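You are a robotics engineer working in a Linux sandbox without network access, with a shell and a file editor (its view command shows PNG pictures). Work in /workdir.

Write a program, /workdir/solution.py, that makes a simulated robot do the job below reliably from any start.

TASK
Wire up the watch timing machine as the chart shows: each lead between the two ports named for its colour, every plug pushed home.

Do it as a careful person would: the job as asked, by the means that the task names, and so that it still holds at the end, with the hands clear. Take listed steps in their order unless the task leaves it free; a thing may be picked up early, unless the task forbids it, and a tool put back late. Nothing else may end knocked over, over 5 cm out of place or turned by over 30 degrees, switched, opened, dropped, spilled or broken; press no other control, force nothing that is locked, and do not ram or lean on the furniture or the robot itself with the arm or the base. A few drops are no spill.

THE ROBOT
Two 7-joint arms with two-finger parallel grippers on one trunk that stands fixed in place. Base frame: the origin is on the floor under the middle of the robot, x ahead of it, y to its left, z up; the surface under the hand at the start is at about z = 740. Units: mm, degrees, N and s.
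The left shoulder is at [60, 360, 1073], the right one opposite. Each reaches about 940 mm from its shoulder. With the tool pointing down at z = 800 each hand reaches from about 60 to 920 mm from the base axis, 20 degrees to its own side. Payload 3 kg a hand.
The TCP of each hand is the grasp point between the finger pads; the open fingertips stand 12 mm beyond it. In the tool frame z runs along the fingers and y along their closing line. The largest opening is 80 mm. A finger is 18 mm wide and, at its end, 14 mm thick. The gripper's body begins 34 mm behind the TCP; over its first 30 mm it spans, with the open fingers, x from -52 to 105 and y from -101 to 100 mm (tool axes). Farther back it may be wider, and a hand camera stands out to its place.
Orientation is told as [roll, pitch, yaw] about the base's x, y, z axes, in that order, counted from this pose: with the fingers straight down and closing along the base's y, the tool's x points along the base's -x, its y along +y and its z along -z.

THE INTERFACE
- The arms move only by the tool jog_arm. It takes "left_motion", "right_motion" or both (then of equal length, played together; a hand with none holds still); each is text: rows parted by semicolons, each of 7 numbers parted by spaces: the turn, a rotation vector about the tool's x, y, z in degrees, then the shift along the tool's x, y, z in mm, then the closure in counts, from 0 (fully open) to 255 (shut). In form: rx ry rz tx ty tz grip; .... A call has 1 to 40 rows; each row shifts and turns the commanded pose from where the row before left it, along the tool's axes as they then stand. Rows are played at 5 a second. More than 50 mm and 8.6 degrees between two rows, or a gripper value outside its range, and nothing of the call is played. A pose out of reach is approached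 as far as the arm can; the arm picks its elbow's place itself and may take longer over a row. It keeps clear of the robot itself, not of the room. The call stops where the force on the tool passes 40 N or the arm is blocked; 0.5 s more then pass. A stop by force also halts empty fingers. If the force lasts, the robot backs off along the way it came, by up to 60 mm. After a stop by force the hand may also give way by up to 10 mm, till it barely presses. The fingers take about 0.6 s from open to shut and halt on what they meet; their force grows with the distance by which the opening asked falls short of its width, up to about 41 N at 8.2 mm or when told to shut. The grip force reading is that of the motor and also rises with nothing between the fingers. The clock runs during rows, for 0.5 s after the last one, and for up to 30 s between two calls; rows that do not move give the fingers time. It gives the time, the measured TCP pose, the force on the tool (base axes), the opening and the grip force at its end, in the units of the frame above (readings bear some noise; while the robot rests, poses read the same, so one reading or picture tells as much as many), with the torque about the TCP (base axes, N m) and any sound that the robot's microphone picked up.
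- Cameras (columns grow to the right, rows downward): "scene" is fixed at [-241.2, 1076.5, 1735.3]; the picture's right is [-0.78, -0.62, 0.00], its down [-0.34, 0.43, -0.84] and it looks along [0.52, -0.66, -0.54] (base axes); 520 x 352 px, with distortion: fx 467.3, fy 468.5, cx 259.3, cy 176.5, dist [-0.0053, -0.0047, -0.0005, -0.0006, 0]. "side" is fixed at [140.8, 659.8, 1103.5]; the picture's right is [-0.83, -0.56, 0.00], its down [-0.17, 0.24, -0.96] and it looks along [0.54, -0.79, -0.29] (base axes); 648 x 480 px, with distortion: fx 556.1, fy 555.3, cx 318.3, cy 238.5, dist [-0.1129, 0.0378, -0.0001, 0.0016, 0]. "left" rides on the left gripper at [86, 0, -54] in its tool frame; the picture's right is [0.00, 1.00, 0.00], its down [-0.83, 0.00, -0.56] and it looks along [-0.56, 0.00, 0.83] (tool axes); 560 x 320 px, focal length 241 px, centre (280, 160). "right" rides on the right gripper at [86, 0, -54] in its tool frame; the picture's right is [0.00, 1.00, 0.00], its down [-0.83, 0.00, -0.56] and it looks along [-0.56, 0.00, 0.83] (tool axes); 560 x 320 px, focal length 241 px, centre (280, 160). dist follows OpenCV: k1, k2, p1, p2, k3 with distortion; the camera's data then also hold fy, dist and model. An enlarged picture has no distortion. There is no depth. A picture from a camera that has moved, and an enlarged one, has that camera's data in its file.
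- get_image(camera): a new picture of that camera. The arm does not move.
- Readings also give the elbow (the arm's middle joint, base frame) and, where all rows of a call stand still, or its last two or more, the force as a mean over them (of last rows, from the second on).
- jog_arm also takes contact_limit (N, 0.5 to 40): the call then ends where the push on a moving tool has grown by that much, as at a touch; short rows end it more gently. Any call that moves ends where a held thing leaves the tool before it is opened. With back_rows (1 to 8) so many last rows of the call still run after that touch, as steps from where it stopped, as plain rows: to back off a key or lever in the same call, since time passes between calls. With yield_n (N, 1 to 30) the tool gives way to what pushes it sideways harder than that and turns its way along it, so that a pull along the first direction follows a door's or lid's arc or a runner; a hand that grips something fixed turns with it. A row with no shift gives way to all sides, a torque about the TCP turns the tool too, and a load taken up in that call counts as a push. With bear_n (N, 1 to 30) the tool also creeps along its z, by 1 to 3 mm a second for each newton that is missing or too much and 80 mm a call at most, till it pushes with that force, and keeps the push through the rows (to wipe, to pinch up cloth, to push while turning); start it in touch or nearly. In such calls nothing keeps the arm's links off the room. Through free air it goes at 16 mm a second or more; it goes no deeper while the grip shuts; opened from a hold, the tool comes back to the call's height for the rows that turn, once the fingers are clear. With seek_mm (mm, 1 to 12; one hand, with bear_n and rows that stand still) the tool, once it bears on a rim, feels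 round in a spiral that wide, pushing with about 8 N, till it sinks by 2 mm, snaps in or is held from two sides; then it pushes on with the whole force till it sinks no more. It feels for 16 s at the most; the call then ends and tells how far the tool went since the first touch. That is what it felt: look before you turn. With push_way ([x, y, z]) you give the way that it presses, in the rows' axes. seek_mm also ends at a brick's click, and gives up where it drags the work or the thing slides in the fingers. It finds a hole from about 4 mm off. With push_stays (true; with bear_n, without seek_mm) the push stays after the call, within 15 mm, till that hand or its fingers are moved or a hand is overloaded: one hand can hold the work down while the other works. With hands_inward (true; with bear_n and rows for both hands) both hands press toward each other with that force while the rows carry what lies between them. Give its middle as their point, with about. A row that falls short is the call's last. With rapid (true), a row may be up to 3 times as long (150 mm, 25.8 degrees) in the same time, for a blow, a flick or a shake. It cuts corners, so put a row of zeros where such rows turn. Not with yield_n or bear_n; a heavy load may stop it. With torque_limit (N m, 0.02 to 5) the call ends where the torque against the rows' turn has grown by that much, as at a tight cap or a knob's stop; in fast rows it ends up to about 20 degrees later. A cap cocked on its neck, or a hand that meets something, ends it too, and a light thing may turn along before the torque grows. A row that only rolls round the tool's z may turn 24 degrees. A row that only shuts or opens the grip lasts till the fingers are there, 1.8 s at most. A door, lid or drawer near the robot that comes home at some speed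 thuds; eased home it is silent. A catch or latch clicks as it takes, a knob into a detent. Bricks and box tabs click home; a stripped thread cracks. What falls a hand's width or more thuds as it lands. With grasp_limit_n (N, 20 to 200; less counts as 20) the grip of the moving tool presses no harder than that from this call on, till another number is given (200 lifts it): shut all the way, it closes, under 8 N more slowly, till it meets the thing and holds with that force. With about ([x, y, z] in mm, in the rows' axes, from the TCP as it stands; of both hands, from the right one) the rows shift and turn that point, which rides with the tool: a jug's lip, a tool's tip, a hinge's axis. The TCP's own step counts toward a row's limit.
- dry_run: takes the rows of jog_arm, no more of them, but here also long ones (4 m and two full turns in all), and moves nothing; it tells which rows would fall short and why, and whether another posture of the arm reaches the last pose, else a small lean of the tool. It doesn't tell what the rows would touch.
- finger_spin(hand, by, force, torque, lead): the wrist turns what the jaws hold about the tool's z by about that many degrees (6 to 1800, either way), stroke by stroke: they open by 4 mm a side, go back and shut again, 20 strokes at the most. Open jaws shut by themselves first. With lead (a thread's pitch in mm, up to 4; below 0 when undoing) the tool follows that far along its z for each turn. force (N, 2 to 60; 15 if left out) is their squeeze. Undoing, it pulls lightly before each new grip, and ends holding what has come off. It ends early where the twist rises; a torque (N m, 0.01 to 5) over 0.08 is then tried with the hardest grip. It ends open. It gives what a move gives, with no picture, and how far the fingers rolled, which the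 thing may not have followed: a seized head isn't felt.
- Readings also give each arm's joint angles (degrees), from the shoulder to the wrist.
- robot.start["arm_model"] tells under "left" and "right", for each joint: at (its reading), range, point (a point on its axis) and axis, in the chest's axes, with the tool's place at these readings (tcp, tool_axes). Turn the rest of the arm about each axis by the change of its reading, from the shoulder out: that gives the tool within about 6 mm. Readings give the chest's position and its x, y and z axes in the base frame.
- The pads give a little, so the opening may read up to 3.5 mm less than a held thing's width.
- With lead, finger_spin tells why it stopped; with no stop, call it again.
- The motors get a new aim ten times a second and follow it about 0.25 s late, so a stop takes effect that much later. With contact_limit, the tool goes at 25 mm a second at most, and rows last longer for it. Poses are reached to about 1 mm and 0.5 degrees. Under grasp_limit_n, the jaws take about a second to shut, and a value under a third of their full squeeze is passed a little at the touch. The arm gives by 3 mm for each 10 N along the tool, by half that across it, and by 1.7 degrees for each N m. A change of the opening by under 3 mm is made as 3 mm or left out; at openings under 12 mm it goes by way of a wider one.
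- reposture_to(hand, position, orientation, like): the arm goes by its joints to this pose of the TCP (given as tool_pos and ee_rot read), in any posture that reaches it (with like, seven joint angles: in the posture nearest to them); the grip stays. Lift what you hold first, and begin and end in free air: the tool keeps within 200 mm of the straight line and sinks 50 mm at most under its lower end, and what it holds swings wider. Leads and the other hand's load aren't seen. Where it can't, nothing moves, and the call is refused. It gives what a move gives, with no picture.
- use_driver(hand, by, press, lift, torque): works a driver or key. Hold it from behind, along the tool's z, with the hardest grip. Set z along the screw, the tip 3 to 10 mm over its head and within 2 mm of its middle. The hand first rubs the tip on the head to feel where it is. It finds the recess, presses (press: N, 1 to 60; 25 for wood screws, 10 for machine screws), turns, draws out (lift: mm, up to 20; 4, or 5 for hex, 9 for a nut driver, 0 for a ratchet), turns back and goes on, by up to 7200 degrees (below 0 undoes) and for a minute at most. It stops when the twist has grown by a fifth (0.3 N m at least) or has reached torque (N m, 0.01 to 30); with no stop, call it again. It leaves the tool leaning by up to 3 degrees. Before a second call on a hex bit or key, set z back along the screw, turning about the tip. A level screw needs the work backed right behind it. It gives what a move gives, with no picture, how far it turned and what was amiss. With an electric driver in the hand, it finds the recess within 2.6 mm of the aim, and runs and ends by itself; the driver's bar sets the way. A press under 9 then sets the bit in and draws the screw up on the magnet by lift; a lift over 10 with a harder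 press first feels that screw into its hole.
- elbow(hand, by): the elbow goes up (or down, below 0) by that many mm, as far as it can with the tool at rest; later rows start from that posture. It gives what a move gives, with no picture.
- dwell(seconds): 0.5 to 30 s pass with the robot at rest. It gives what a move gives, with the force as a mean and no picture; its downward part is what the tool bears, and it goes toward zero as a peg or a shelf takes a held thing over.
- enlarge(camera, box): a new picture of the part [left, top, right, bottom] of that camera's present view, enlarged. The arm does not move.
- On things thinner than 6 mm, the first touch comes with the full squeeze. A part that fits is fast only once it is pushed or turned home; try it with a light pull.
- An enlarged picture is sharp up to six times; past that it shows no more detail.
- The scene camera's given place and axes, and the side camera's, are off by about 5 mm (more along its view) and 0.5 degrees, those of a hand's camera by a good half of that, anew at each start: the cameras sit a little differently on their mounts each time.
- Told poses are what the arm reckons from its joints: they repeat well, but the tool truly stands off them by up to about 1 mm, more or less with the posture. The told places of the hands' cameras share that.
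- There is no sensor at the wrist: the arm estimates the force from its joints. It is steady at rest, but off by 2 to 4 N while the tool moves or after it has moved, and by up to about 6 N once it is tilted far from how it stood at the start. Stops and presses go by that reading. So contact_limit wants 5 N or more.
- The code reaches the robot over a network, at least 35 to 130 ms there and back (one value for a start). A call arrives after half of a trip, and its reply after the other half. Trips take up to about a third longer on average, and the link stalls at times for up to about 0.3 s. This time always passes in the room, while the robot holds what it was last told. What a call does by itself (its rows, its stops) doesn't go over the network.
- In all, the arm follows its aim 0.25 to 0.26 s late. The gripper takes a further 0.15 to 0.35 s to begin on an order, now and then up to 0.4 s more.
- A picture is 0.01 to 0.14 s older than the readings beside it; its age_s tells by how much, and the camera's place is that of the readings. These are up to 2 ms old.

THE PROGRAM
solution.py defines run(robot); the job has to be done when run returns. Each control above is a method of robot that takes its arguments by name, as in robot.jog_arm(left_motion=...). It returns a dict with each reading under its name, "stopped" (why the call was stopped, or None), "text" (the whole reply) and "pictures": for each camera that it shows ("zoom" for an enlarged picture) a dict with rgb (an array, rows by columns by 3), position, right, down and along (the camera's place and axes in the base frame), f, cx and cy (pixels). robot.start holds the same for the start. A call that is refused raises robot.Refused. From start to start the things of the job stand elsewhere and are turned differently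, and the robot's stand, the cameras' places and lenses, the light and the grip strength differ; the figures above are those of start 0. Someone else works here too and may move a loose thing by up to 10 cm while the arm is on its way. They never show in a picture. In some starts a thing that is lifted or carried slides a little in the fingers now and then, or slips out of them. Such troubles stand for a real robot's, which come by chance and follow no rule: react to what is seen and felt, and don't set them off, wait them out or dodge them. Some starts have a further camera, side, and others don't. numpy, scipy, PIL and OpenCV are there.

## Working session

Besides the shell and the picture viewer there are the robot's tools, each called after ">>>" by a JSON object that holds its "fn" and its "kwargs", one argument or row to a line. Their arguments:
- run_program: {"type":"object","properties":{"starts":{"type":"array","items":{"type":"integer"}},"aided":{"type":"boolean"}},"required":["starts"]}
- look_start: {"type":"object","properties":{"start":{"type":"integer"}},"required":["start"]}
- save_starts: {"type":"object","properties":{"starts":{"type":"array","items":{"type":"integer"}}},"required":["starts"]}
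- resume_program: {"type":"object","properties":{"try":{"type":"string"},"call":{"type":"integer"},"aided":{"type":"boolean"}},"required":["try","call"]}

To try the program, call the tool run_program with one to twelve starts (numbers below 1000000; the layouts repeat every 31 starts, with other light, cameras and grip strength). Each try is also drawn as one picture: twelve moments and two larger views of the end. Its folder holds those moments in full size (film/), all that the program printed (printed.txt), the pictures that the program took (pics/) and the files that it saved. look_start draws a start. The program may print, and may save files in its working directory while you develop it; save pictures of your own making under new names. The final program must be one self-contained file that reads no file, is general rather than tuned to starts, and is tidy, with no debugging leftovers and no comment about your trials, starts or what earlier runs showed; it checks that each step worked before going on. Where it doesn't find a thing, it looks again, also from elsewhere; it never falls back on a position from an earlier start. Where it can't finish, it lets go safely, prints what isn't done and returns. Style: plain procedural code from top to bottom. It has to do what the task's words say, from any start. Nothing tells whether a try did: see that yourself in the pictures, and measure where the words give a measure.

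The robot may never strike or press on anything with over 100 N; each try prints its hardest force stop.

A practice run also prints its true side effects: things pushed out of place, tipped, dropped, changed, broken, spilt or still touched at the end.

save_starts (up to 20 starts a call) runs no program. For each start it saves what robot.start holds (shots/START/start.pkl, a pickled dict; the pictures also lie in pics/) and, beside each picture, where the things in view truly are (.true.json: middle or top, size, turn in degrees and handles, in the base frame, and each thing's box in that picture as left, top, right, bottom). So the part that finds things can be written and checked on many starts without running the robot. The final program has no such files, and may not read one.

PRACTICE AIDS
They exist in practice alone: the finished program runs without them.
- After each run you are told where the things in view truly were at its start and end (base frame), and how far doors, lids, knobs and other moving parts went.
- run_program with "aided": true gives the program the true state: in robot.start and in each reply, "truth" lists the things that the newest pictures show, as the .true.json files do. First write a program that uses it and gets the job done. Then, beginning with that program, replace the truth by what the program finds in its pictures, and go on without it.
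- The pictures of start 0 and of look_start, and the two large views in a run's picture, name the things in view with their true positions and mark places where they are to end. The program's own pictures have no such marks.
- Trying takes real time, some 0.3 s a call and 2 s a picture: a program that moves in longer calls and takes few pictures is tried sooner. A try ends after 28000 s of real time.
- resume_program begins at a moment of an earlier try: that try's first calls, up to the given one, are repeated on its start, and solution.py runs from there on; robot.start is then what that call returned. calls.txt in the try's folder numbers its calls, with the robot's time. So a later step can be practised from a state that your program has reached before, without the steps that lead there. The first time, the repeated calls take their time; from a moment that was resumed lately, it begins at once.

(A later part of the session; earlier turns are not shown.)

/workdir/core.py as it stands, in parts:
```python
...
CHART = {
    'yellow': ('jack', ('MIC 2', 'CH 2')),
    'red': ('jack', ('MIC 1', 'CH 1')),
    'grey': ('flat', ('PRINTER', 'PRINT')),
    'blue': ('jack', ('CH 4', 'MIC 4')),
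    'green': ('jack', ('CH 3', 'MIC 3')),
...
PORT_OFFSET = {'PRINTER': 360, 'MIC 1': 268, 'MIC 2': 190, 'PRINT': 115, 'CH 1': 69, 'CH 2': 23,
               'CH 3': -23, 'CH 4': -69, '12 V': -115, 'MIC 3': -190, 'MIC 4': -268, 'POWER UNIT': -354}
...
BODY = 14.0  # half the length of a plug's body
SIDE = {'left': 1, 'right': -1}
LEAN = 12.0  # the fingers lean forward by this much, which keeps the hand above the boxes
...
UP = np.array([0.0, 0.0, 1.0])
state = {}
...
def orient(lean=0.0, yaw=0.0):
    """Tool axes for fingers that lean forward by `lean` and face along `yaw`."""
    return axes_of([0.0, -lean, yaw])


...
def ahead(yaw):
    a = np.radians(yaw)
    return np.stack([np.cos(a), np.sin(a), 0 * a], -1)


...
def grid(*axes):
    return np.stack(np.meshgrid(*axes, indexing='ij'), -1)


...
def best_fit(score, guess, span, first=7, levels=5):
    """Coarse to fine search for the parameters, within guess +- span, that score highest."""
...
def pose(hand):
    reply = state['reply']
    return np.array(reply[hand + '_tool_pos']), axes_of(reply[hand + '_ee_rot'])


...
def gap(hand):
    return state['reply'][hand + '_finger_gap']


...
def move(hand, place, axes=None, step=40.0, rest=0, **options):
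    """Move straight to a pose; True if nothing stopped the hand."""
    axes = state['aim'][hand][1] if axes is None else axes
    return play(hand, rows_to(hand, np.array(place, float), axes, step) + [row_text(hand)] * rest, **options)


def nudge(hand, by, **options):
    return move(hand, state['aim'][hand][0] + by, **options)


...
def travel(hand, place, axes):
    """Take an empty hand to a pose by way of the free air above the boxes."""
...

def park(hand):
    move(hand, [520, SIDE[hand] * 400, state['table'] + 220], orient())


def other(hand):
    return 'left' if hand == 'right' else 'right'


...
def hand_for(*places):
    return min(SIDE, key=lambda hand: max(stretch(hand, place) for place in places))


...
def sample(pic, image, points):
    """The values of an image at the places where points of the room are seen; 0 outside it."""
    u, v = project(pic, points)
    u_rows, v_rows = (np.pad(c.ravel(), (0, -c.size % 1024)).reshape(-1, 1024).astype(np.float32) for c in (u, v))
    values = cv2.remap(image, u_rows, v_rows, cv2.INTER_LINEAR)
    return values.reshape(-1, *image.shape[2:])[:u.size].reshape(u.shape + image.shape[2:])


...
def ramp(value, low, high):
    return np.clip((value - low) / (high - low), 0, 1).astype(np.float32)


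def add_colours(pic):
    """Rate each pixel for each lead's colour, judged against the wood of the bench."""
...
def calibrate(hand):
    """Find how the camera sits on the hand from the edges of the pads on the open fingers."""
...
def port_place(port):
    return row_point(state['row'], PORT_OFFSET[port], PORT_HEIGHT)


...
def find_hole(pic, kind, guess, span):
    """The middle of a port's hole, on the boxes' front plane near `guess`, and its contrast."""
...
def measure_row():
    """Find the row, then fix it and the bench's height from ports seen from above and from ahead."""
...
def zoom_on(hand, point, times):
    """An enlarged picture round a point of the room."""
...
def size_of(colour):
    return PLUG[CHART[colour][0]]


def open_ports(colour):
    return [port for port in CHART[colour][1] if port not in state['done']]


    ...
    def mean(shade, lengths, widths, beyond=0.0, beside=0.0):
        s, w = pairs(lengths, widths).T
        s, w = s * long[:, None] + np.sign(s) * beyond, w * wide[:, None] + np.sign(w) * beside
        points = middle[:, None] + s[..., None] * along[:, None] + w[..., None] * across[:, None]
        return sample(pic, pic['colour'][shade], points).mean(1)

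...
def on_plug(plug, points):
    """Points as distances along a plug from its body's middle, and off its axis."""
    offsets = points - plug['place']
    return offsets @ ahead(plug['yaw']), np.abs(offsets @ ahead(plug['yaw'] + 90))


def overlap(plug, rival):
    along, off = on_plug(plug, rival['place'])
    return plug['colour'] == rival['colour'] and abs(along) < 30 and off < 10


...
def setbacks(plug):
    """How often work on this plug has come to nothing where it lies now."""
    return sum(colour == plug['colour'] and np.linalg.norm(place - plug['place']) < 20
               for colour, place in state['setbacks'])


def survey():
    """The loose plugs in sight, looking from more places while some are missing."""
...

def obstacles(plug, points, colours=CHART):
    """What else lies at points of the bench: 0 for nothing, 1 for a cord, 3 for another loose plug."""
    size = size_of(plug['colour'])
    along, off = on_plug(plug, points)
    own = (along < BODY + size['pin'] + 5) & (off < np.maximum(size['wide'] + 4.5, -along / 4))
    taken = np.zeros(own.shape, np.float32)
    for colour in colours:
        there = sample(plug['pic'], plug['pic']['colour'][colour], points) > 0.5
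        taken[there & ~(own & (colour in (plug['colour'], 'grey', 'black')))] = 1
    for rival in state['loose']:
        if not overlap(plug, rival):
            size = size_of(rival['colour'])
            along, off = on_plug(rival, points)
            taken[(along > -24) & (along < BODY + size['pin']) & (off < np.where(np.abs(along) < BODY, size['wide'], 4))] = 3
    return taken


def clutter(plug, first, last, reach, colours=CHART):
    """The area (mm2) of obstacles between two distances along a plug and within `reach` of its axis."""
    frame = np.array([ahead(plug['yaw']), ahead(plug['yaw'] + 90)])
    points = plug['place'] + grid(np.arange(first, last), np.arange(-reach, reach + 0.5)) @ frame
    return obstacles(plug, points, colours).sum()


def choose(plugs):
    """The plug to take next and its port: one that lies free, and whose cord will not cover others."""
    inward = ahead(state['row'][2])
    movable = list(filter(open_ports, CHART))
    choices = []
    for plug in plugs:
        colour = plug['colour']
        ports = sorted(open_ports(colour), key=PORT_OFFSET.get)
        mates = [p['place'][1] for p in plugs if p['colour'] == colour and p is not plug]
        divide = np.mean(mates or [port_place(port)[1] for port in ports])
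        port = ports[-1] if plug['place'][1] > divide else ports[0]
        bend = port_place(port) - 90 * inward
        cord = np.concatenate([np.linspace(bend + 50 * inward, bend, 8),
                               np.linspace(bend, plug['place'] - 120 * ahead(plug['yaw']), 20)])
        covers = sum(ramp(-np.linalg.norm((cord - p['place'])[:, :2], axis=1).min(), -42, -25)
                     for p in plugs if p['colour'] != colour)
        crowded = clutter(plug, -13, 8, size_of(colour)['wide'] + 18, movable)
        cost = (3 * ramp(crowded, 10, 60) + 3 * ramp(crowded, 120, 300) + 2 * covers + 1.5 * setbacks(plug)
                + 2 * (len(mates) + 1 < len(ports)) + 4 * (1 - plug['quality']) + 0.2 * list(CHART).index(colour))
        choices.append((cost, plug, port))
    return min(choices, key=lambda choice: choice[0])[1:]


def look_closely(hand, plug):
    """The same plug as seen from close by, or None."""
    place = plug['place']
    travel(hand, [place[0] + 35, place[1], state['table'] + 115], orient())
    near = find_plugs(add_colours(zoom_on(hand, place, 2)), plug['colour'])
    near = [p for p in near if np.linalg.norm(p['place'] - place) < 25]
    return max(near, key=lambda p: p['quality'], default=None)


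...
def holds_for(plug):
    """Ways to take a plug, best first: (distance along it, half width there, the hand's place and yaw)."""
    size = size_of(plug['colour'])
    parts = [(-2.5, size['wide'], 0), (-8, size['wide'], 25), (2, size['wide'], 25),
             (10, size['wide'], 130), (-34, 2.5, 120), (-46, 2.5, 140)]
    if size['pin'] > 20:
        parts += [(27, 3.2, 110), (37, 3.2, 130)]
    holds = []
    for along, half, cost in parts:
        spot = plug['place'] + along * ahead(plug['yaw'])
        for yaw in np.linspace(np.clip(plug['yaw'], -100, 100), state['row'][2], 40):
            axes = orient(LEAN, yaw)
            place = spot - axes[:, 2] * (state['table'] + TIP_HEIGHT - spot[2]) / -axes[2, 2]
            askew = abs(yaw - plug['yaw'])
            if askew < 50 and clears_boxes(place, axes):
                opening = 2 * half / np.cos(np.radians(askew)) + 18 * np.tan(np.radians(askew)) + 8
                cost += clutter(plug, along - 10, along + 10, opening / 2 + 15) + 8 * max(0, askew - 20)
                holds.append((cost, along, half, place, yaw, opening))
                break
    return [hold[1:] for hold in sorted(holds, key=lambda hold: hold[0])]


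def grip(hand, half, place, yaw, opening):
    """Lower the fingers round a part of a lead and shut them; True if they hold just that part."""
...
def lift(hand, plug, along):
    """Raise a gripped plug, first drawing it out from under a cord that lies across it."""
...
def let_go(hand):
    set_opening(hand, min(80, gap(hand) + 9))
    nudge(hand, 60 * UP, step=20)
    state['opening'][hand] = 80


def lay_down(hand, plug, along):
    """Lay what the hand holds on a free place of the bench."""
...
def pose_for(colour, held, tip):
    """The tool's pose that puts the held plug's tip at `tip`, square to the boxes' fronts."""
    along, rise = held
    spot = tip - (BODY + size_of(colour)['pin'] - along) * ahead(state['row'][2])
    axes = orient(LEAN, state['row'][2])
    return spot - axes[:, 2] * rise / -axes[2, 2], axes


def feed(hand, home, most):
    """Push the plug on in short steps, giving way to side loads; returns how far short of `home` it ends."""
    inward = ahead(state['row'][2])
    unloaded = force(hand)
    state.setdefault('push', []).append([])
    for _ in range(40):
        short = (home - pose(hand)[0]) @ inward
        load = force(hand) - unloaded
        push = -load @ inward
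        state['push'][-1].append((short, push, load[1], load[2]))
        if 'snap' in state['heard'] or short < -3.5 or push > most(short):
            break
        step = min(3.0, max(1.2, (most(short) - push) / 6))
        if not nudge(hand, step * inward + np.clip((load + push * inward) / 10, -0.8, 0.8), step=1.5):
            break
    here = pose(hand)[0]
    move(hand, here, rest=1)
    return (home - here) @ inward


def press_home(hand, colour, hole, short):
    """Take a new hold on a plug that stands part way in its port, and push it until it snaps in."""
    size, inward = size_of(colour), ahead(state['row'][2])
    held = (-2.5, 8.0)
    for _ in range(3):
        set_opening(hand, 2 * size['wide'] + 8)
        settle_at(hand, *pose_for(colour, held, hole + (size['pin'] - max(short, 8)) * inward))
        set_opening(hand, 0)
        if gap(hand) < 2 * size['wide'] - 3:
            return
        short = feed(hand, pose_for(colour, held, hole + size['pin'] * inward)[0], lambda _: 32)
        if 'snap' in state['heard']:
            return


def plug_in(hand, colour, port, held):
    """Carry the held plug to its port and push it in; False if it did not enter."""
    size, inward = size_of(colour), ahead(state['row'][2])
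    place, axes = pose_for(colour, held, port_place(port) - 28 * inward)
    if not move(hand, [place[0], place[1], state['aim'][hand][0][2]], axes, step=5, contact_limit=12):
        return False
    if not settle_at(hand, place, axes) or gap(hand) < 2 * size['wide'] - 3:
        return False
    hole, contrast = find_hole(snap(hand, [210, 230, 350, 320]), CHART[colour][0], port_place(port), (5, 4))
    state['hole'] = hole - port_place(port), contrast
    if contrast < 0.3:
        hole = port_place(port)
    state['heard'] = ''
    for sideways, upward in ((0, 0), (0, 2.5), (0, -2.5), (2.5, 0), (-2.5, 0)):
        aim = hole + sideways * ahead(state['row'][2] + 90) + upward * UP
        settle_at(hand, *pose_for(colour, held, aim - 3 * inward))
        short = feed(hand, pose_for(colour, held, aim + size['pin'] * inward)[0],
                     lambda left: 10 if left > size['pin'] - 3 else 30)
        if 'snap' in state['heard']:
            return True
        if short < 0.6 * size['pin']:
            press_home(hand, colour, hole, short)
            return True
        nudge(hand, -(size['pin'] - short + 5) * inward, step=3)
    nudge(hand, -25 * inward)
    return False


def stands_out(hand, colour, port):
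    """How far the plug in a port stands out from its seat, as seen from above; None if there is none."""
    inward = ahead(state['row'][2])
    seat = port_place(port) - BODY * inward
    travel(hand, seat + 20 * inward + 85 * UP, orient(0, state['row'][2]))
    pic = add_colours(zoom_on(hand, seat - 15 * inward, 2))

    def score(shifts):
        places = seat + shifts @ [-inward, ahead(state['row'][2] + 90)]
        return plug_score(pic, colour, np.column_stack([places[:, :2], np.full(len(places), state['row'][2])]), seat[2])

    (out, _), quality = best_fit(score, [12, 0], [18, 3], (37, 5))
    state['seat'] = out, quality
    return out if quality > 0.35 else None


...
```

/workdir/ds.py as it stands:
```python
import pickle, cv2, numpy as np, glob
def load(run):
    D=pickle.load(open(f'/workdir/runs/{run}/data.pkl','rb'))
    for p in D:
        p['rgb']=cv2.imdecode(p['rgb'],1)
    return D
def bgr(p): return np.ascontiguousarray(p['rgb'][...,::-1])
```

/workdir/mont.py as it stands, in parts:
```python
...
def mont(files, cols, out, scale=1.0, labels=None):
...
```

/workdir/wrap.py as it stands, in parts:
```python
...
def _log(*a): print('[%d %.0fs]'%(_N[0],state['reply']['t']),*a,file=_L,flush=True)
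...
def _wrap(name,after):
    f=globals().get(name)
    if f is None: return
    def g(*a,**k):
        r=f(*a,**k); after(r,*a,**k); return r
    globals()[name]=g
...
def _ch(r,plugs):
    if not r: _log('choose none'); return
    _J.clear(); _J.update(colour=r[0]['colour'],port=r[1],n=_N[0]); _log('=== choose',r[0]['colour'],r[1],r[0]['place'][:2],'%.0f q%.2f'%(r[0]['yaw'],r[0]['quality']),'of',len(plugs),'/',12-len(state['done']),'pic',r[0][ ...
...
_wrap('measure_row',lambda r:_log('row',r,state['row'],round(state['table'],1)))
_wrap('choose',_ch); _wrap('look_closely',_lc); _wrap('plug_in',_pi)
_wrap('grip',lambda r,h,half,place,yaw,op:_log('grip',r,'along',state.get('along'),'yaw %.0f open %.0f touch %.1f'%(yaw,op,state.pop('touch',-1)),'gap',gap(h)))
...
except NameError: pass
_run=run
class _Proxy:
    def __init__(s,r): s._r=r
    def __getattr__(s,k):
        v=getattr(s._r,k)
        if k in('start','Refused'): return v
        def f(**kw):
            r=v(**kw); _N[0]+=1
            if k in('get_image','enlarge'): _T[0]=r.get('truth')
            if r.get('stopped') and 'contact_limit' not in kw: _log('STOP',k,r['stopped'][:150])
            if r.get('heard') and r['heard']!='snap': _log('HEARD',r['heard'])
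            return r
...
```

```bash
cd /workdir && for s in 3 8; do grep -v "^\[[0-9 s]*\] \(mount\|row\|close \)" runs/015_start$s/log.txt | sed 's/array//g; s/np.float64//g; s/  */ /g' | cut -c1-230; done
```

```text
[46 51s] === choose red MIC 1 [638.4 197.7] 4 q0.91 of 12 / 12 pic 12
[56 67s] grip True along -2.5 yaw 6 open 22 touch 0.1 gap 12.5
[78 94s] plug_in True SNAP rise 8.1 hole (([ 0.2, -0.3]), 1.04) (n16 s-1.7 max13 y-1 z2) inhand (([-1.6, 0.2, 0.1]), 0.0, 90) gap 12.5 pic 15
[84 101s] seat MIC 1 [-3.31, 0.55] pic 16
[89 106s] === choose yellow CH 2 [669.6 -23.6] -16 q0.82 of 11 / 11 pic 18
[100 124s] grip True along -2.5 yaw -12 open 22 touch 0.0 gap 12.5
[125 154s] plug_in True SNAP rise 7.8 hole (([0.2, 0.7]), 1.13) (n18 s-2.2 max18 y0 z1) inhand (([-2.2, 0.3, 0.1]), 0.0, 90) gap 12.5 pic 20
[132 161s] seat CH 2 [-0.69, 0.92] pic 21
[137 168s] === choose blue MIC 4 [ 667.2 -283.1] -19 q0.83 of 10 / 10 pic 23
[148 185s] grip True along -2.5 yaw -14 open 22 touch 0.0 gap 12.5
[169 210s] plug_in True SNAP rise 7.7 hole (([0.1, 0.9]), 0.99) (n16 s-2.0 max14 y-0 z1) inhand (([-2. , 0.1, 0.2]), 0.0, 90) gap 12.5 pic 25
[175 217s] seat MIC 4 [-4.0, 0.56] pic 26
[181 224s] === choose green CH 3 [695.7 -81.5] -14 q0.83 of 9 / 9 pic 28
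[192 241s] grip True along -2.5 yaw -11 open 22 touch 0.0 gap 12.5
[214 266s] plug_in True SNAP rise 7.8 hole (([0.1, 0.8]), 1.02) (n16 s-0.9 max17 y-0 z0) inhand (([-1.5, -0.1, -0.3]), 0.0, 90) gap 12.5 pic 30
[219 272s] seat CH 3 [-0.38, 0.92] pic 31
[224 278s] === choose black POWER UNIT [ 710.5 -471.4] -2 q0.82 of 8 / 8 pic 33
[235 295s] grip True along -2.5 yaw 1 open 19 touch 0.0 gap 10.6
[248 313s] plug_in True SNAP rise 9.4 hole (([0.2, 0.8]), 0.91) (n8 s-0.6 max8 y1 z1) inhand None gap 10.6 pic 35
[252 317s] seat POWER UNIT [7.06, 0.59] pic 36
[258 324s] === choose grey PRINTER [710.3 377.5] -22 q0.71 of 7 / 7 pic 37
[268 340s] grip True along -2.5 yaw -23 open 25 touch 0.1 gap 16.0
[286 362s] plug_in True SNAP rise 10.1 hole (([-0. , -0.2]), 0.88) (n10 s-0.5 max15 y-0 z5) inhand (([-1.2, 0.2, -0.4]), 0.0, 90) gap 16.0 pic 40
[291 368s] seat PRINTER [0.19, 0.81] pic 41
[298 376s] === choose red CH 1 [647.8 111. ] -25 q0.86 of 6 / 6 pic 42
[308 392s] grip True along -2.5 yaw -21 open 22 touch 0.5 gap 12.5
[331 422s] plug_in True SNAP rise 8.3 hole (([-0.1, -0.2]), 1.04) (n17 s-1.3 max18 y1 z0) inhand (([-1.6, 0.1, -0.3]), 0.0, 90) gap 12.5 pic 45
[338 430s] seat CH 1 [-0.62, 0.92] pic 46
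[345 440s] === choose yellow MIC 2 [692.1 54.9] -16 q0.70 of 5 / 5 pic 47
[356 456s] grip True along -2.5 yaw -10 open 22 touch 3.7 gap 12.5
[378 484s] plug_in True SNAP rise 10.7 hole (([-0.1, -0.1]), 1.13) (n15 s-0.3 max13 y1 z1) inhand (([-0.6, 0.4, -0.9]), 0.0, 90) gap 12.5 pic 50
[382 489s] seat MIC 2 [-3.06, 0.52] pic 51
[389 497s] === choose grey PRINT [665.7 281.9] -24 q0.84 of 4 / 4 pic 52
[400 513s] grip True along -2.5 yaw -21 open 25 touch 0.3 gap 16.0
[418 542s] plug_in True SNAP rise 10.2 hole (([-0.2, -0.1]), 0.96) (n9 s-0.5 max17 y2 z3) inhand (([-1.1, 0.7, 0.1]), 0.0, 90) gap 16.0 pic 55
[424 548s] seat PRINT [-2.12, 0.85] pic 56
[430 556s] === choose blue CH 4 [ 693.5 -202.8] 5 q0.85 of 3 / 3 pic 58
[442 573s] grip True along -2.5 yaw 6 open 22 touch 0.0 gap 12.5
[464 602s] plug_in True SNAP rise 7.7 hole (([-0.1, 0.7]), 0.93) (n16 s-2.6 max11 y-1 z-1) inhand (([-1.8, 0.1, -0.3]), 0.0, 90) gap 12.5 pic 60
[470 609s] seat CH 4 [-2.19, 0.92] pic 61
[475 614s] === choose green MIC 3 [ 676.2 -161.5] -15 q0.91 of 2 / 2 pic 63
[485 628s] grip True along -2.5 yaw -15 open 22 touch 3.0 gap 12.5
[508 657s] plug_in True SNAP rise 10.5 hole (([0.2, 0.8]), 0.95) (n17 s-1.7 max20 y0 z0) inhand (([-0.3, -0.1, -0.3]), 0.0, 90) gap 12.5 pic 65
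[513 662s] seat MIC 3 [-4.38, 0.58] pic 66
[518 668s] === choose black 12 V [ 707.4 -365.2] -1 q0.87 of 1 / 1 pic 68
[531 686s] grip True along -2.5 yaw 1 open 19 touch 0.0 gap 10.6
[548 713s] plug_in True SNAP rise 9.1 hole (([-0. , 0.7]), 1.02) (n10 s-1.6 max16 y1 z2) inhand None gap 10.6 pic 70
[553 718s] seat 12 V [-2.19, 0.97] pic 71
[555 722s] END done 12 real 765
[45 51s] === choose grey PRINTER [683.7 449.1] -7 q0.89 of 12 / 12 pic 12
[55 68s] grip True along -2.5 yaw -2 open 25 touch 0.0 gap 16.0
[70 87s] plug_in True SNAP rise 9.5 hole (([0.2, 0.7]), 1.09) (n9 s-1.6 max11 y-1 z-1) inhand (([-3. , -0.1, -0.5]), 0.0, 90) gap 16.0 pic 15
[76 94s] seat PRINTER [0.25, 0.7] pic 16
[81 100s] === choose yellow CH 2 [677. 66.5] 1 q0.74 of 11 / 11 pic 17
[91 117s] grip True along -2.5 yaw 1 open 22 touch 0.0 gap 12.8
[117 148s] plug_in True SNAP rise 7.5 hole (([0.2, 0.7]), 1.21) (n20 s-4.1 max24 y-0 z0) inhand (([-2.7, -0.2, -0.6]), 0.0, 90) gap 12.6 pic 20
[124 156s] seat CH 2 [-1.44, 0.92] pic 21
[131 164s] === choose yellow MIC 2 [676.3 149.4] -5 q0.75 of 10 / 10 pic 22
[142 181s] grip True along -2.5 yaw -4 open 22 touch 0.0 gap 12.8
[164 211s] plug_in True SNAP rise 7.6 hole (([0.1, 0.7]), 1.28) (n16 s-1.5 max16 y2 z1) inhand (([-1.3, 0.1, -0.3]), 0.0, 90) gap 12.6 pic 25
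[171 219s] seat MIC 2 [-3.06, 0.5] pic 26
[176 225s] === choose red CH 1 [676.1 115.6] -9 q0.82 of 9 / 9 pic 27
[186 241s] grip True along -2.5 yaw -8 open 22 touch 0.0 gap 12.8
[209 269s] plug_in True SNAP rise 7.5 hole (([0. , 0.6]), 1.15) (n16 s-3.6 max15 y1 z2) inhand (([-2.6, 0.3, -0.8]), 0.0, 90) gap 12.8 pic 30
[216 278s] seat CH 1 [-1.94, 0.91] pic 31
[221 284s] === choose black POWER UNIT [ 717.1 -356.7] 1 q0.84 of 8 / 8 pic 33
[232 301s] grip True along -2.5 yaw 0 open 19 touch 0.0 gap 10.4
[249 323s] plug_in True SNAP rise 9.5 hole (([ 0. , -1.1]), 0.94) (n9 s-1.7 max13 y0 z6) inhand None gap 10.4 pic 35
[255 330s] seat POWER UNIT [8.75, 0.56] pic 36
[260 336s] === choose blue MIC 4 [600.3 -82.4] 14 q0.95 of 7 / 7 pic 38
[272 355s] grip True along -2.5 yaw 18 open 22 touch 2.3 gap 12.4
[275 361s] lift crossed True
[305 399s] plug_in True SNAP rise 9.4 hole (([ 0.2, -1.2]), 0.96) (n24 s-2.5 max26 y0 z1) inhand (([-0.9, -0. , -1.1]), 0.0, 90) gap 12.2 pic 40
[310 404s] seat MIC 4 [-3.69, 0.58] pic 41
[314 409s] === choose green MIC 3 [707.2 -69.3] -3 q0.77 of 6 / 6 pic 43
[327 428s] grip True along -2.5 yaw -2 open 22 touch 0.0 gap 12.6
[358 464s] plug_in True SNAP rise 8.1 hole (([ 0.2, -1.3]), 0.95) (n23 s-0.6 max27 y1 z-1) inhand (([-0.3, 0.3, -0. ]), 0.0, 89) gap 12.6 pic 45
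[365 472s] seat MIC 3 [-1.94, 0.55] pic 46
[372 481s] === choose black 12 V [ 716.9 -253. ] -2 q0.71 of 5 / 5 pic 48
[384 499s] grip True along -2.5 yaw -1 open 19 touch 0.0 gap 10.4
[400 526s] plug_in True SNAP rise 9.2 hole (([ 0. , -0.9]), 1.04) (n9 s-1.2 max17 y-1 z5) inhand None gap 10.4 pic 50
[406 532s] seat 12 V [-0.19, 1.0] pic 51
[412 540s] === choose grey PRINT [678.5 344.8] -6 q0.88 of 4 / 4 pic 52
[424 557s] grip True along -2.5 yaw -2 open 25 touch 0.0 gap 16.0
[443 586s] plug_in True SNAP rise 9.8 hole (([-0.3, 0.7]), 1.13) (n10 s-2.0 max17 y2 z2) inhand (([-1.7, 0.1, -0.4]), 0.0, 90) gap 16.0 pic 55
[447 590s] seat PRINT [-2.06, 0.62] pic 56
[453 597s] === choose red MIC 1 [678.1 195. ] -1 q0.60 of 3 / 3 pic 57
[463 611s] grip True along -2.5 yaw -1 open 22 touch 0.0 gap 12.8
[466 618s] lift crossed True
[487 646s] plug_in True SNAP rise 7.4 hole (([0.3, 0.9]), 0.83) (n16 s0.7 max14 y1 z-0) inhand (([ 1.1, -0. , -0.9]), 0.0, 90) gap 12.8 pic 60
[492 651s] seat MIC 1 [-6.38, 0.51] pic 61
[498 658s] === choose green CH 3 [706.8 11.7] 1 q0.75 of 2 / 2 pic 62
[509 675s] grip True along -2.5 yaw 0 open 22 touch 0.0 gap 12.8
[534 704s] plug_in True SNAP rise 7.6 hole (([0.1, 0.6]), 1.08) (n18 s-3.3 max19 y4 z1) inhand (([-2.1, 0.1, -1.1]), 0.0, 90) gap 12.8 pic 65
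[540 711s] seat CH 3 [-2.25, 0.92] pic 66
[545 717s] === choose blue CH 4 [633.5 -19.6] 63 q0.76 of 1 / 1 pic 68
[554 731s] grip True along -2.5 yaw 59 open 22 touch 2.2 gap 12.4
[557 737s] lift crossed True
[585 771s] plug_in True SNAP rise 9.2 hole (([ 0.1, -1.1]), 0.99) (n21 s-1.7 max25 y-3 z1) inhand (([ 0.2, 0.3, -0. ]), 0.0, 91) gap 12.4 pic 70
[590 777s] seat CH 4 [-0.5, 0.91] pic 71
[592 781s] END done 12 real 952
```

View /workdir/runs/015_start8/film.png

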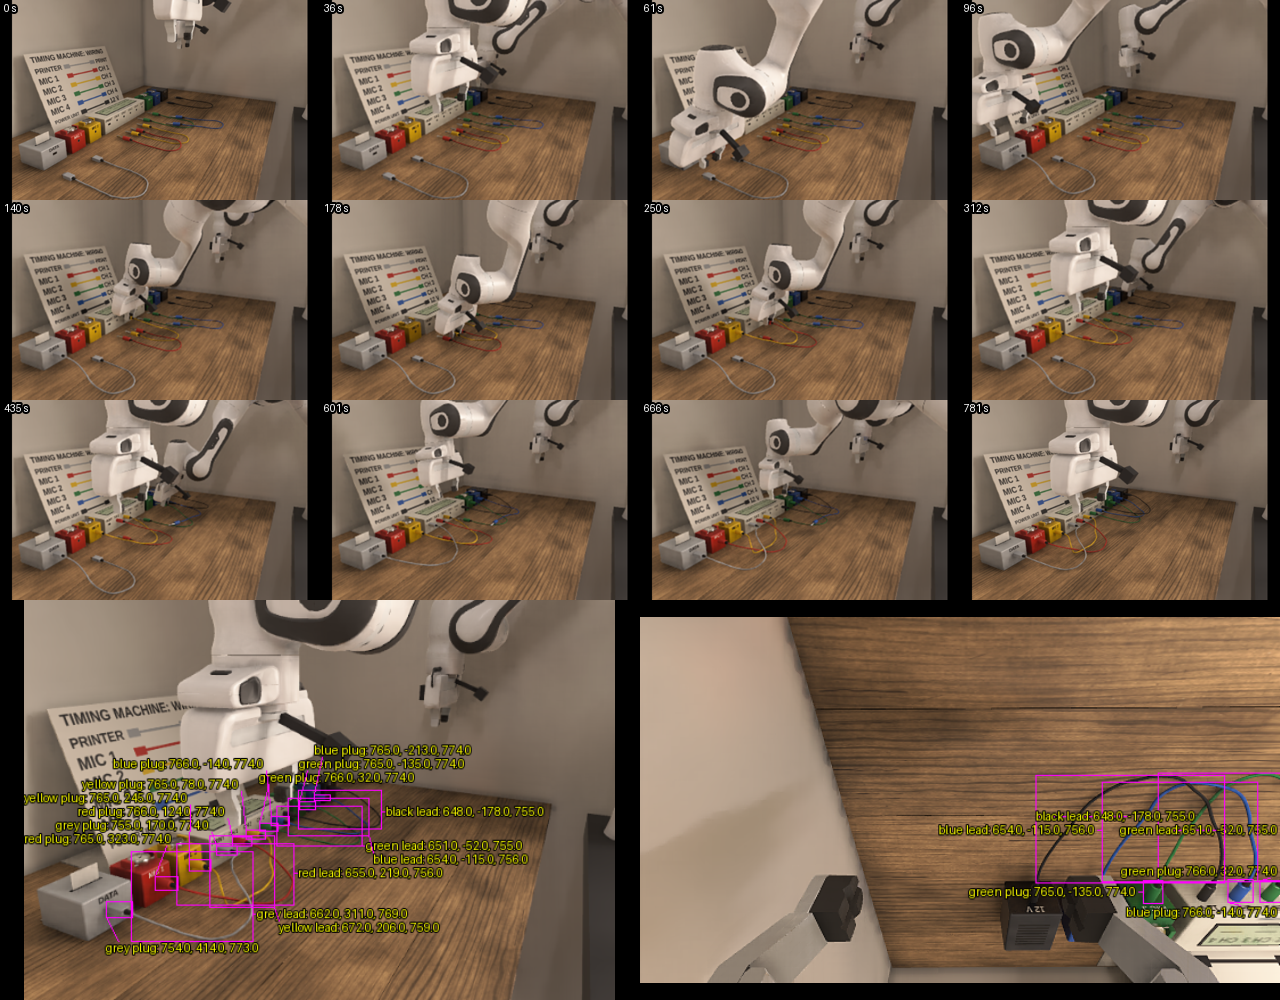

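```bash
cd /workdir && python3 -c "
from ds import *; from mont import mont
D=load('015_start8')
ids=[16,36,61,56,52,57,60,62,67]
mont([bgr(D[i]) for i in ids],3,'tmp/m.png',0.8,ids)
for p in D:
    L=[(t['centre'],t['yaw'],t['tilt']) for t in (p['truth'] or []) if t['name']=='grey plug' and t['centre'][0]>745 and t['centre'][1]>400]
    if L: print(p['n'],p['tag'],L,end='; ')
D=load('015_start3'); print()
for p in D:
    L=[(t['centre'][0]) for t in (p['truth'] or []) if t['name']=='green plug' and t['centre'][0]>745 and t['centre'][1]>-100]
    if L: print(p['n'],L,end='; ')
"
```

```text
76 stands_out [([754.0, 415.0, 774.0], -90.0, 90)]; 80 look_over [([754.0, 415.0, 774.0], -90.0, 90)]; 81 look_over [([754.0, 415.0, 774.0], -90.0, 90)]; 85 look_closely [([754.0, 415.0, 774.0], -90.0, 90)]; 96 plug_in [([754.0, 415.0, 774.0], -90.0, 90)]; 124 stands_out [([754.0, 415.0, 774.0], -90.0, 90)]; 130 look_over [([754.0, 415.0, 774.0], -90.0, 90)]; 131 look_over [([754.0, 415.0, 774.0], -90.0, 90)]; 134 look_closely [([754.0, 415.0, 774.0], -90.0, 90)]; 147 plug_in [([754.0, 415.0, 774.0], -90.0, 90)]; 171 stands_out [([754.0, 415.0, 774.0], -90.0, 90)]; 175 look_over [([754.0, 415.0, 774.0], -90.0, 90)]; 176 look_over [([754.0, 415.0, 774.0], -90.0, 90)]; 180 look_closely [([754.0, 415.0, 774.0], -90.0, 90)]; 191 plug_in [([754.0, 415.0, 774.0], -90.0, 90)]; 216 stands_out [([754.0, 415.0, 774.0], -90.0, 90)]; 220 look_over [([754.0, 415.0, 774.0], -90.0, 90)]; 221 look_over [([754.0, 415.0, 774.0], -90.0, 90)]; 224 look_closely [([754.0, 415.0, 774.0], -90.0, 90)]; 238 plug_in [([754.0, 415.0, 774.0], -90.0, 90)]; 255 stands_out [([754.0, 415.0, 774.0], -90.0, 90)]; 259 look_over [([754.0, 415.0, 774.0], -90.0, 90)]; 260 look_over [([754.0, 415.0, 774.0], -90.0, 90)]; 264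 look_closely [([754.0, 415.0, 774.0], -90.0, 90)]; 279 plug_in [([754.0, 415.0, 774.0], -90.0, 90)]; 310 stands_out [([754.0, 415.0, 774.0], -90.0, 90)]; 313 look_over [([754.0, 415.0, 774.0], -90.0, 90)]; 314 look_over [([754.0, 415.0, 774.0], -90.0, 90)]; 319 look_closely [([754.0, 415.0, 774.0], -90.0, 90)]; 333 plug_in [([754.0, 415.0, 774.0], -90.0, 90)]; 365 stands_out [([754.0, 415.0, 774.0], -90.0, 90)]; 371 look_over [([754.0, 415.0, 774.0], -90.0, 90)]; 372 look_over [([754.0, 415.0, 774.0], -90.0, 90)]; 377 look_closely [([754.0, 415.0, 774.0], -90.0, 90)]; 390 plug_in [([754.0, 415.0, 774.0], -90.0, 90)]; 406 stands_out [([754.0, 415.0, 774.0], -90.0, 90)]; 411 look_over [([754.0, 415.0, 774.0], -90.0, 90)]; 412 look_over [([754.0, 415.0, 774.0], -90.0, 90)]; 416 look_closely [([754.0, 415.0, 774.0], -90.0, 90)]; 430 plug_in [([754.0, 415.0, 774.0], -90.0, 90)]; 447 stands_out [([754.0, 414.0, 774.0], -88.0, 91)]; 452 look_over [([754.0, 414.0, 774.0], -88.0, 91)]; 453 look_over [([754.0, 414.0, 774.0], -88.0, 91)]; 456 look_closely [([754.0, 414.0, 774.0], -88.0, 91)]; 469 plug_in [([754.0, 414.0, 774.0], -86.0, 91)]; 492 stands_out [([754.0, 414.0, 773.0], -87.0, 92)]; 497 look_over [([754.0, 414.0, 773.0], -87.0, 92)]; 498 look_over [([754.0, 414.0, 773.0], -87.0, 92)]; 503 look_closely [([754.0, 414.0, 773.0], -87.0, 92)]; 515 plug_in [([754.0, 414.0, 773.0], -87.0, 92)]; 540 stands_out [([754.0, 414.0, 773.0], -87.0, 92)]; 544 look_over [([754.0, 414.0, 773.0], -87.0, 92)]; 545 look_over [([754.0, 414.0, 773.0], -87.0, 92)]; 548 look_closely [([754.0, 414.0, 773.0], -87.0, 92)]; 561 plug_in [([754.0, 414.0, 773.0], -87.0, 92)]; 590 stands_out [([754.0, 414.0, 773.0], -87.0, 92)]; 
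219 [764.0]; 223 [764.0]; 224 [764.0]; 229 [764.0]; 239 [764.0]; 252 [764.0]; 257 [764.0]; 258 [764.0]; 262 [764.0]; 274 [764.0]; 291 [764.0]; 297 [764.0]; 298 [764.0]; 301 [764.0]; 313 [764.0]; 338 [764.0]; 344 [764.0]; 345 [764.0]; 349 [764.0]; 360 [764.0]; 382 [764.0]; 388 [764.0]; 389 [764.0]; 394 [764.0]; 407 [764.0]; 424 [764.0]; 429 [764.0]; 430 [764.0]; 435 [764.0]; 446 [764.0]; 470 [764.0]; 474 [764.0]; 475 [764.0]; 478 [764.0]; 490 [764.0]; 513 [764.0]; 517 [764.0]; 518 [764.0]; 523 [764.0]; 537 [764.0]; 553 [764.0]; 
```

View /workdir/tmp/m.png

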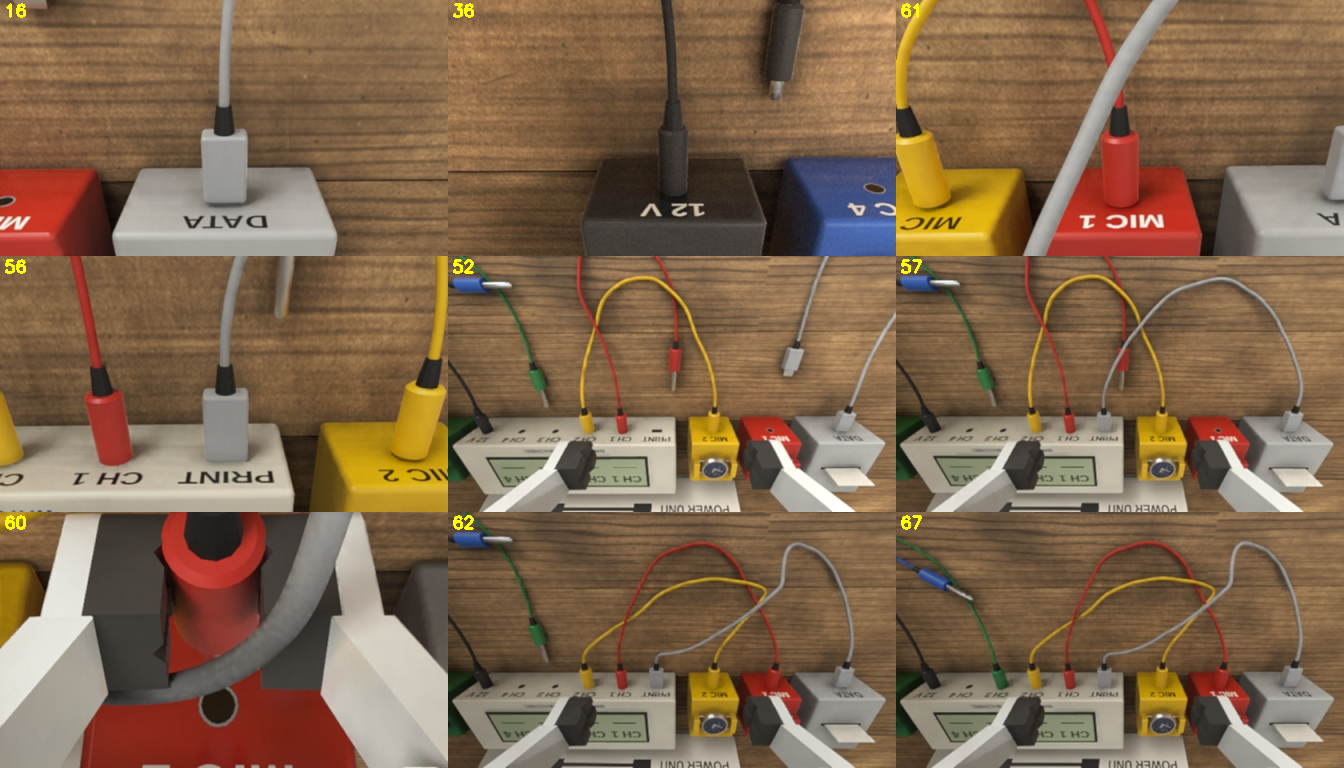

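```bash
cd /workdir && python3 - <<'EOF'
s=open('core.py').read()
def rep(a,b,new):
    global s
    i=s.index(a); j=s.index(b,i) if b else len(s)
    s=s[:i]+new+s[j:]
rep("def obstacles(","def clutter(",'''def obstacles(plug, points, colours=CHART):
    """What else lies at points of the bench: 0 for nothing, 1 for a cord beside the plug, 3 for worse."""
    size = size_of(plug['colour'])
    along, off = on_plug(plug, points)
    around = (along < BODY + size['pin'] + 5) & (off < np.maximum(size['wide'] + 4.5, -along / 4))
    body = (np.abs(along) < BODY - 3) & (off < size['wide'] - 1.5)
    own = {'grey': around & (along > BODY - 3), 'black': around & ~body, plug['colour']: around}
    taken = np.zeros(around.shape, np.float32)
    for colour in colours:
        taken[(sample(plug['pic'], plug['pic']['colour'][colour], points) > 0.5) & ~own.get(colour, np.False_)] = 1
    taken[around & (off < size['wide'])] *= 3
    for rival in state['loose']:
        if not overlap(plug, rival):
            size = size_of(rival['colour'])
            along, off = on_plug(rival, points)
            half = np.where(np.abs(along) < BODY, size['wide'], 4)
            taken[(along > -BODY - 10) & (along < BODY + size['pin']) & (off < half)] = 3
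    return taken


''')
rep("def choose(","def look_closely(",'''def port_for(plug):
    """The left plug of a lead goes to the left one of its ports."""
    ports = sorted(open_ports(plug['colour']), key=PORT_OFFSET.get)
    mates = [p['place'][1] for p in state['loose'] if p['colour'] == plug['colour'] and p is not plug]
    divide = np.mean(mates or [port_place(port)[1] for port in ports])
    return ports[-1] if plug['place'][1] > divide else ports[0]


def drawbacks(plug):
    """What speaks against taking this plug now: it is hemmed in, or its cord would cover or entangle others."""
    colour, goal = plug['colour'], port_place(port_for(plug))
    inward = ahead(state['row'][2])
    bend = goal - 90 * inward
    cord = np.concatenate([np.linspace(bend + 50 * inward, bend, 8),
                           np.linspace(bend, plug['place'] - 120 * ahead(plug['yaw']), 20)])
    crowded = clutter(plug, -13, 8, size_of(colour)['wide'] + 18, list(filter(open_ports, CHART)))
    cost = 2.5 * ramp(crowded, 10, 60) + 4 * ramp(crowded, 120, 300) + 1.5 * setbacks(plug) + 4 * (1 - plug['quality'])
    cost += 2 * (sum(p['colour'] == colour for p in state['loose']) < len(open_ports(colour)))
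    for rival in state['loose']:
        if rival['colour'] != colour:
            cost += 2 * ramp(-np.linalg.norm((cord - rival['place'])[:, :2], axis=1).min(), -42, -25)
            side = np.sign(rival['place'][1] - plug['place'][1])
            if side * (port_place(port_for(rival))[1] - goal[1]) > 0:
                cost += 3 * ramp(side * (goal[1] - rival['place'][1]), -25, 10)
    return cost


''')
s=s.replace("parts = [(-2.5, size['wide'], 0), (-8, size['wide'], 25), (2, size['wide'], 25),","parts = [(GRIP_AT, size['wide'], 0), (-9, size['wide'], 25), (1, size['wide'], 25),")
s=s.replace("SIDE = {","GRIP_AT = -3.5  # the usual hold, counted forward from the body's middle\nSIDE = {")
s=s.replace("held = (-2.5, 8.0)","held = (GRIP_AT, 8.0)")
s=s.replace("""        if 'snap' in state['heard'] or short < -3.5 or push > most(short):
            break
""","""        if 'snap' in state['heard']:
            nudge(hand, np.clip((34 - push) / 3, 0, 3.5) * inward, step=1.5, rest=1)
        if 'snap' in state['heard'] or short < -5 or push > most(short):
            break
""")
s=s.replace("lambda left: 10 if left > size['pin'] - 3 else 30)","lambda left: 10 if left > 0.75 * size['pin'] - 1.5 else 30)")
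s=s.replace("if short < 0.6 * size['pin']:","if short < 0.65 * size['pin'] - 1.5:")
rep("def stands_out(",None,'''def rear_edge(pic, colour, port):
    """How far the rear edge of the plug in a port stands out from its seat, and how clearly it shows."""
    size = size_of(colour)
    frame = np.array([-ahead(state['row'][2]), ahead(state['row'][2] + 90)])
    half = size['wide'] - 0.9
    below = size['high'] if CHART[colour][0] == 'flat' else np.sqrt(size['wide'] ** 2 - half ** 2)
    rear = port_place(port) + 2 * BODY * frame[0] - below * UP

    def score(shifts):
        def sides(lengths, width):
            points = rear + (shifts[:, None, None] + grid(lengths, [-width, width]).swapaxes(0, 1)) @ frame
            return sample(pic, pic['colour'][colour], points).mean(2)
        inside = np.arange(-5, 0, 0.5)
        return (sides(inside, half) - (sides(-inside, half) + sides(inside, half + 2.5)) / 2).mean(1)

    (out, _), quality = best_fit(score, [11, 0], [16, 3], (33, 13))
    return out, quality


def stands_out(hand, colour, port):
    """How far the plug in a port stands out from its seat, as seen from above; None if the port is empty."""
    inward = ahead(state['row'][2])
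    travel(hand, port_place(port) + 6 * inward + 85 * UP, orient(0, state['row'][2]))
    pic = add_colours(zoom_on(hand, port_place(port) - 30 * inward, 2))
    out, quality = rear_edge(pic, colour, port)
    hole = find_hole(pic, CHART[colour][0], port_place(port), (3, 3))[1]
    state['seat'] = out, quality, hole
    if quality > 0.7:
        return out
    return None if hole > 0.35 else 0.0


# ---------------------------------------------------------------- the job

def connect(hand, seen, port):
    """One go at bringing a loose plug into its port, or else at laying it where it is easier to take."""
    colour = seen['colour']
    plug = look_closely(hand, seen)
    holds = holds_for(plug) if plug else []
    state['setbacks'].append((colour, seen['place']))
    if not holds:
        return
    along, *hold = holds[(setbacks(seen) - 1) % len(holds)]
    state['along'] = along
    if grip(hand, *hold):
        held = (along, pose(hand)[0][2] - plug['place'][2])
        if lift(hand, plug, along) and -10 < along < 5 and plug_in(hand, colour, port, held):
            state['done'][port] = 'snap' in state['heard']
            let_go(hand)
            if stands_out(hand, colour, port) is None:
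                del state['done'][port]
            return
        if gap(hand) > 1:
            lay_down(hand, seen, along)
    let_go(hand)


def inspect():
    """Look at every plug that is in a port, and press those again that are not home; True if all were."""
    sound = True
    for port in sorted(state['done'], key=PORT_OFFSET.get):
        colour = next(colour for colour in CHART if port in CHART[colour][1])
        hand = hand_for(port_place(port))
        park(other(hand))
        out = stands_out(hand, colour, port)
        if out is None:
            del state['done'][port]
            sound = False
        elif out > 3 or not state['done'][port]:
            state['heard'] = ''
            state['opening'][hand] = 2 * size_of(colour)['wide'] + 8
            tip = port_place(port) + (size_of(colour)['pin'] - max(out, 8)) * ahead(state['row'][2])
            travel(hand, *pose_for(colour, (GRIP_AT, 8.0), tip + 25 * UP))
            press_home(hand, colour, port_place(port), out)
            let_go(hand)
            state['done'][port] = 'snap' in state['heard'] or out < 2
            sound = False
    return sound


def run(robot):
    state.update(robot=robot, reply=robot.start, table=740.0, row=np.array([760.0, 0.0, 0.0]), heard='',
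                 opening=dict.fromkeys(SIDE, 80.0), mount=dict.fromkeys(SIDE, np.zeros(3)), done={}, setbacks=[])
    state['aim'] = {hand: pose(hand) for hand in SIDE}
    for hand in SIDE:
        park(hand)
        calibrate(hand)
    if not measure_row():
        print('Not done: the row of boxes was not found.')
        return
    for _ in range(4):
        while len(state['done']) < len(PORT_OFFSET) and len(state['setbacks']) < 40:
            state['loose'] = survey()
            if not state['loose']:
                break
            plug = min(state['loose'], key=drawbacks)
            port = port_for(plug)
            hand = hand_for(plug['place'], port_place(port))
            park(other(hand))
            connect(hand, plug, port)
        if inspect():
            break
    for hand in SIDE:
        park(hand)
    missing = [port for port in PORT_OFFSET if not state['done'].get(port)]
    if missing:
        print('Not done: no plug is home in', ', '.join(missing))
''')
s=s.replace("""def park(hand):
    move(hand, [520, SIDE[hand] * 400, state['table'] + 220], orient())
""","""def park(hand):
    place = np.array([520, SIDE[hand] * 400, state['table'] + 220])
    if np.linalg.norm(state['aim'][hand][0] - place) > 1:
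        move(hand, place, orient())
""")
open('core.py','w').write(s)
w=open('wrap.py').read()
w=w.replace("_wrap('choose',_ch); ","""_c0=connect
def connect(hand,seen,port):
    _ch((seen,port),state['loose']); return _c0(hand,seen,port)
""")
w=w.replace("if r.get('stopped') and 'contact_limit' not in kw: _log('STOP',k,r['stopped'][:150])","if r.get('stopped') and ('contact_limit' not in kw or kw['contact_limit']>5 or 'passed' in r['stopped']): _log('STOP',_who(),r['stopped'][:110])")
w=w.replace("_run=run\n","""_run=run
def _who():
    import sys
    fr=sys._getframe(2); n=[]
    while fr and len(n)<3:
        if fr.f_code.co_name not in('g','play','move','nudge','f'): n.append(fr.f_code.co_name+':%d'%fr.f_lineno)
        fr=fr.f_back
    return n
_wrap('press_home',lambda r,h,c,*a:_log('press_home',c,state['heard']))
""")
open('wrap.py','w').write(w)
EOF
cat > ev_seat.py <<'EOF'
import sys; from ds import *; import core as C
for run in sys.argv[1:]:
    out=[]
    for p in load(run):
        if p['tag']!='stands_out': continue
        C.state.update(row=p['row'],table=p['table']); C.add_colours(p); j=p['job']
        o,q=C.rear_edge(p,j['colour'],j['port']); h=C.find_hole(p,C.CHART[j['colour']][0],C.port_place(j['port']),(3,3))[1]
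        out.append('%s %.1f q%.2f h%.2f'%(j['port'],o,q,h))
    print('; '.join(out))
EOF
python3 ev_seat.py 015_start3 015_start8
```

```text
MIC 1 -1.1 q1.00 h-0.00; CH 2 -1.0 q0.99 h0.03; MIC 4 -2.1 q1.00 h-0.01; CH 3 -0.5 q1.00 h0.05; POWER UNIT -2.4 q1.00 h0.03; PRINTER -0.2 q1.00 h0.03; CH 1 -0.8 q1.00 h0.03; MIC 2 -0.9 q1.00 h-0.02; PRINT -1.8 q0.98 h0.02; CH 4 -2.4 q1.00 h0.04; MIC 3 -2.4 q1.00 h-0.00; 12 V -1.8 q0.98 h0.10
PRINTER -0.2 q1.00 h0.05; CH 2 -1.5 q0.99 h0.02; MIC 2 -0.7 q0.99 h-0.00; CH 1 -2.2 q1.00 h0.05; POWER UNIT -1.9 q0.69 h0.06; MIC 4 -0.6 q1.00 h0.02; MIC 3 -0.1 q1.00 h0.04; 12 V -1.2 q0.98 h0.13; PRINT -1.6 q1.00 h0.03; MIC 1 -1.5 q1.00 h-0.00; CH 3 -2.2 q1.00 h0.07; CH 4 -0.6 q1.00 h0.05
```

```bash
cd /workdir && python3 - <<'EOF'
s=open('core.py').read()
s=s.replace("""    if quality > 0.7:
        return out
    return None if hole > 0.35 else 0.0
""","""    if hole > 0.35:
        return None
    return out if quality > 0.62 else 0.0
""").replace("elif out > 3 or not","elif out > 2.5 or not").replace("or out < 2\n","or out < 1.5\n")
open('core.py','w').write(s)
EOF
cat core.py wrap.py > solution.py
cat > summ.py <<'EOF'
import sys,re,glob
for d in sorted(glob.glob('runs/%s_start*'%sys.argv[1]),key=lambda d:int(d.split('start')[1])):
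    if len(sys.argv)>2 and d.split('start')[1] not in sys.argv[2:]: continue
    L=[re.sub(r' +',' ',l.replace('array','').replace('np.float64','').replace('(([','([').rstrip()) for l in open(d+'/log.txt')]
    B=[[]]
    for l in L:
        if '===' in l: B.append([])
        B[-1].append(l)
    mx=[int(v) for l in L for v in re.findall(r'max(-?\d+)',l)]
    print('##',d,'goes',len(B)-1,'maxF',max(mx or [0]),'high',sum(float(v)>1.6 for l in L for v in re.findall(r'touch ([\d.]+)',l)),'crossed',sum('crossed' in l for l in L),L[-1])
    for l in B[0]:
        if 'False' in l or 'STOP' in l: print('   ',l[:200])
    for b in B[1:]:
        t='\n'.join(b)
        seats=[eval(m) for m in re.findall(r'seat [A-Z0-9 ]+ (\[[^\]]*\])',t)]
        ih=re.search(r'inhand \(\[([^\]]*)\]\), ([-\d.]+), (\d+)',t); odd=False
        if ih:
            v=[float(x) for x in ih.group(1).split(',')]; odd=abs(v[0]+1.3)>3.2 or abs(v[2])>2 or abs(int(ih.group(3))-90)>2 or abs(float(ih.group(2)))>2
        bad=odd or 'True SNAP' not in t or 'STOP' in t or 'HEARD' in t or 'press_home' in t or t.count('(n')>1 or 'Traceback' in t
        for l in b:
            s=re.search(r'seat [A-Z0-9 ]+ (\[[^\]]*\])',l)
            if s:
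                s=eval(s.group(1))
                if s[0]>1 or s[0]<-3.5 or s[1]<.75 or s[2]>.2: print('   ',l[:200])
            elif bad and 'END' not in l: print('   ',re.sub(r'hole \(.*?\), ([\d.]+)\)',r'hole \1',l)[:260])
EOF
```

```text
(no output)
```

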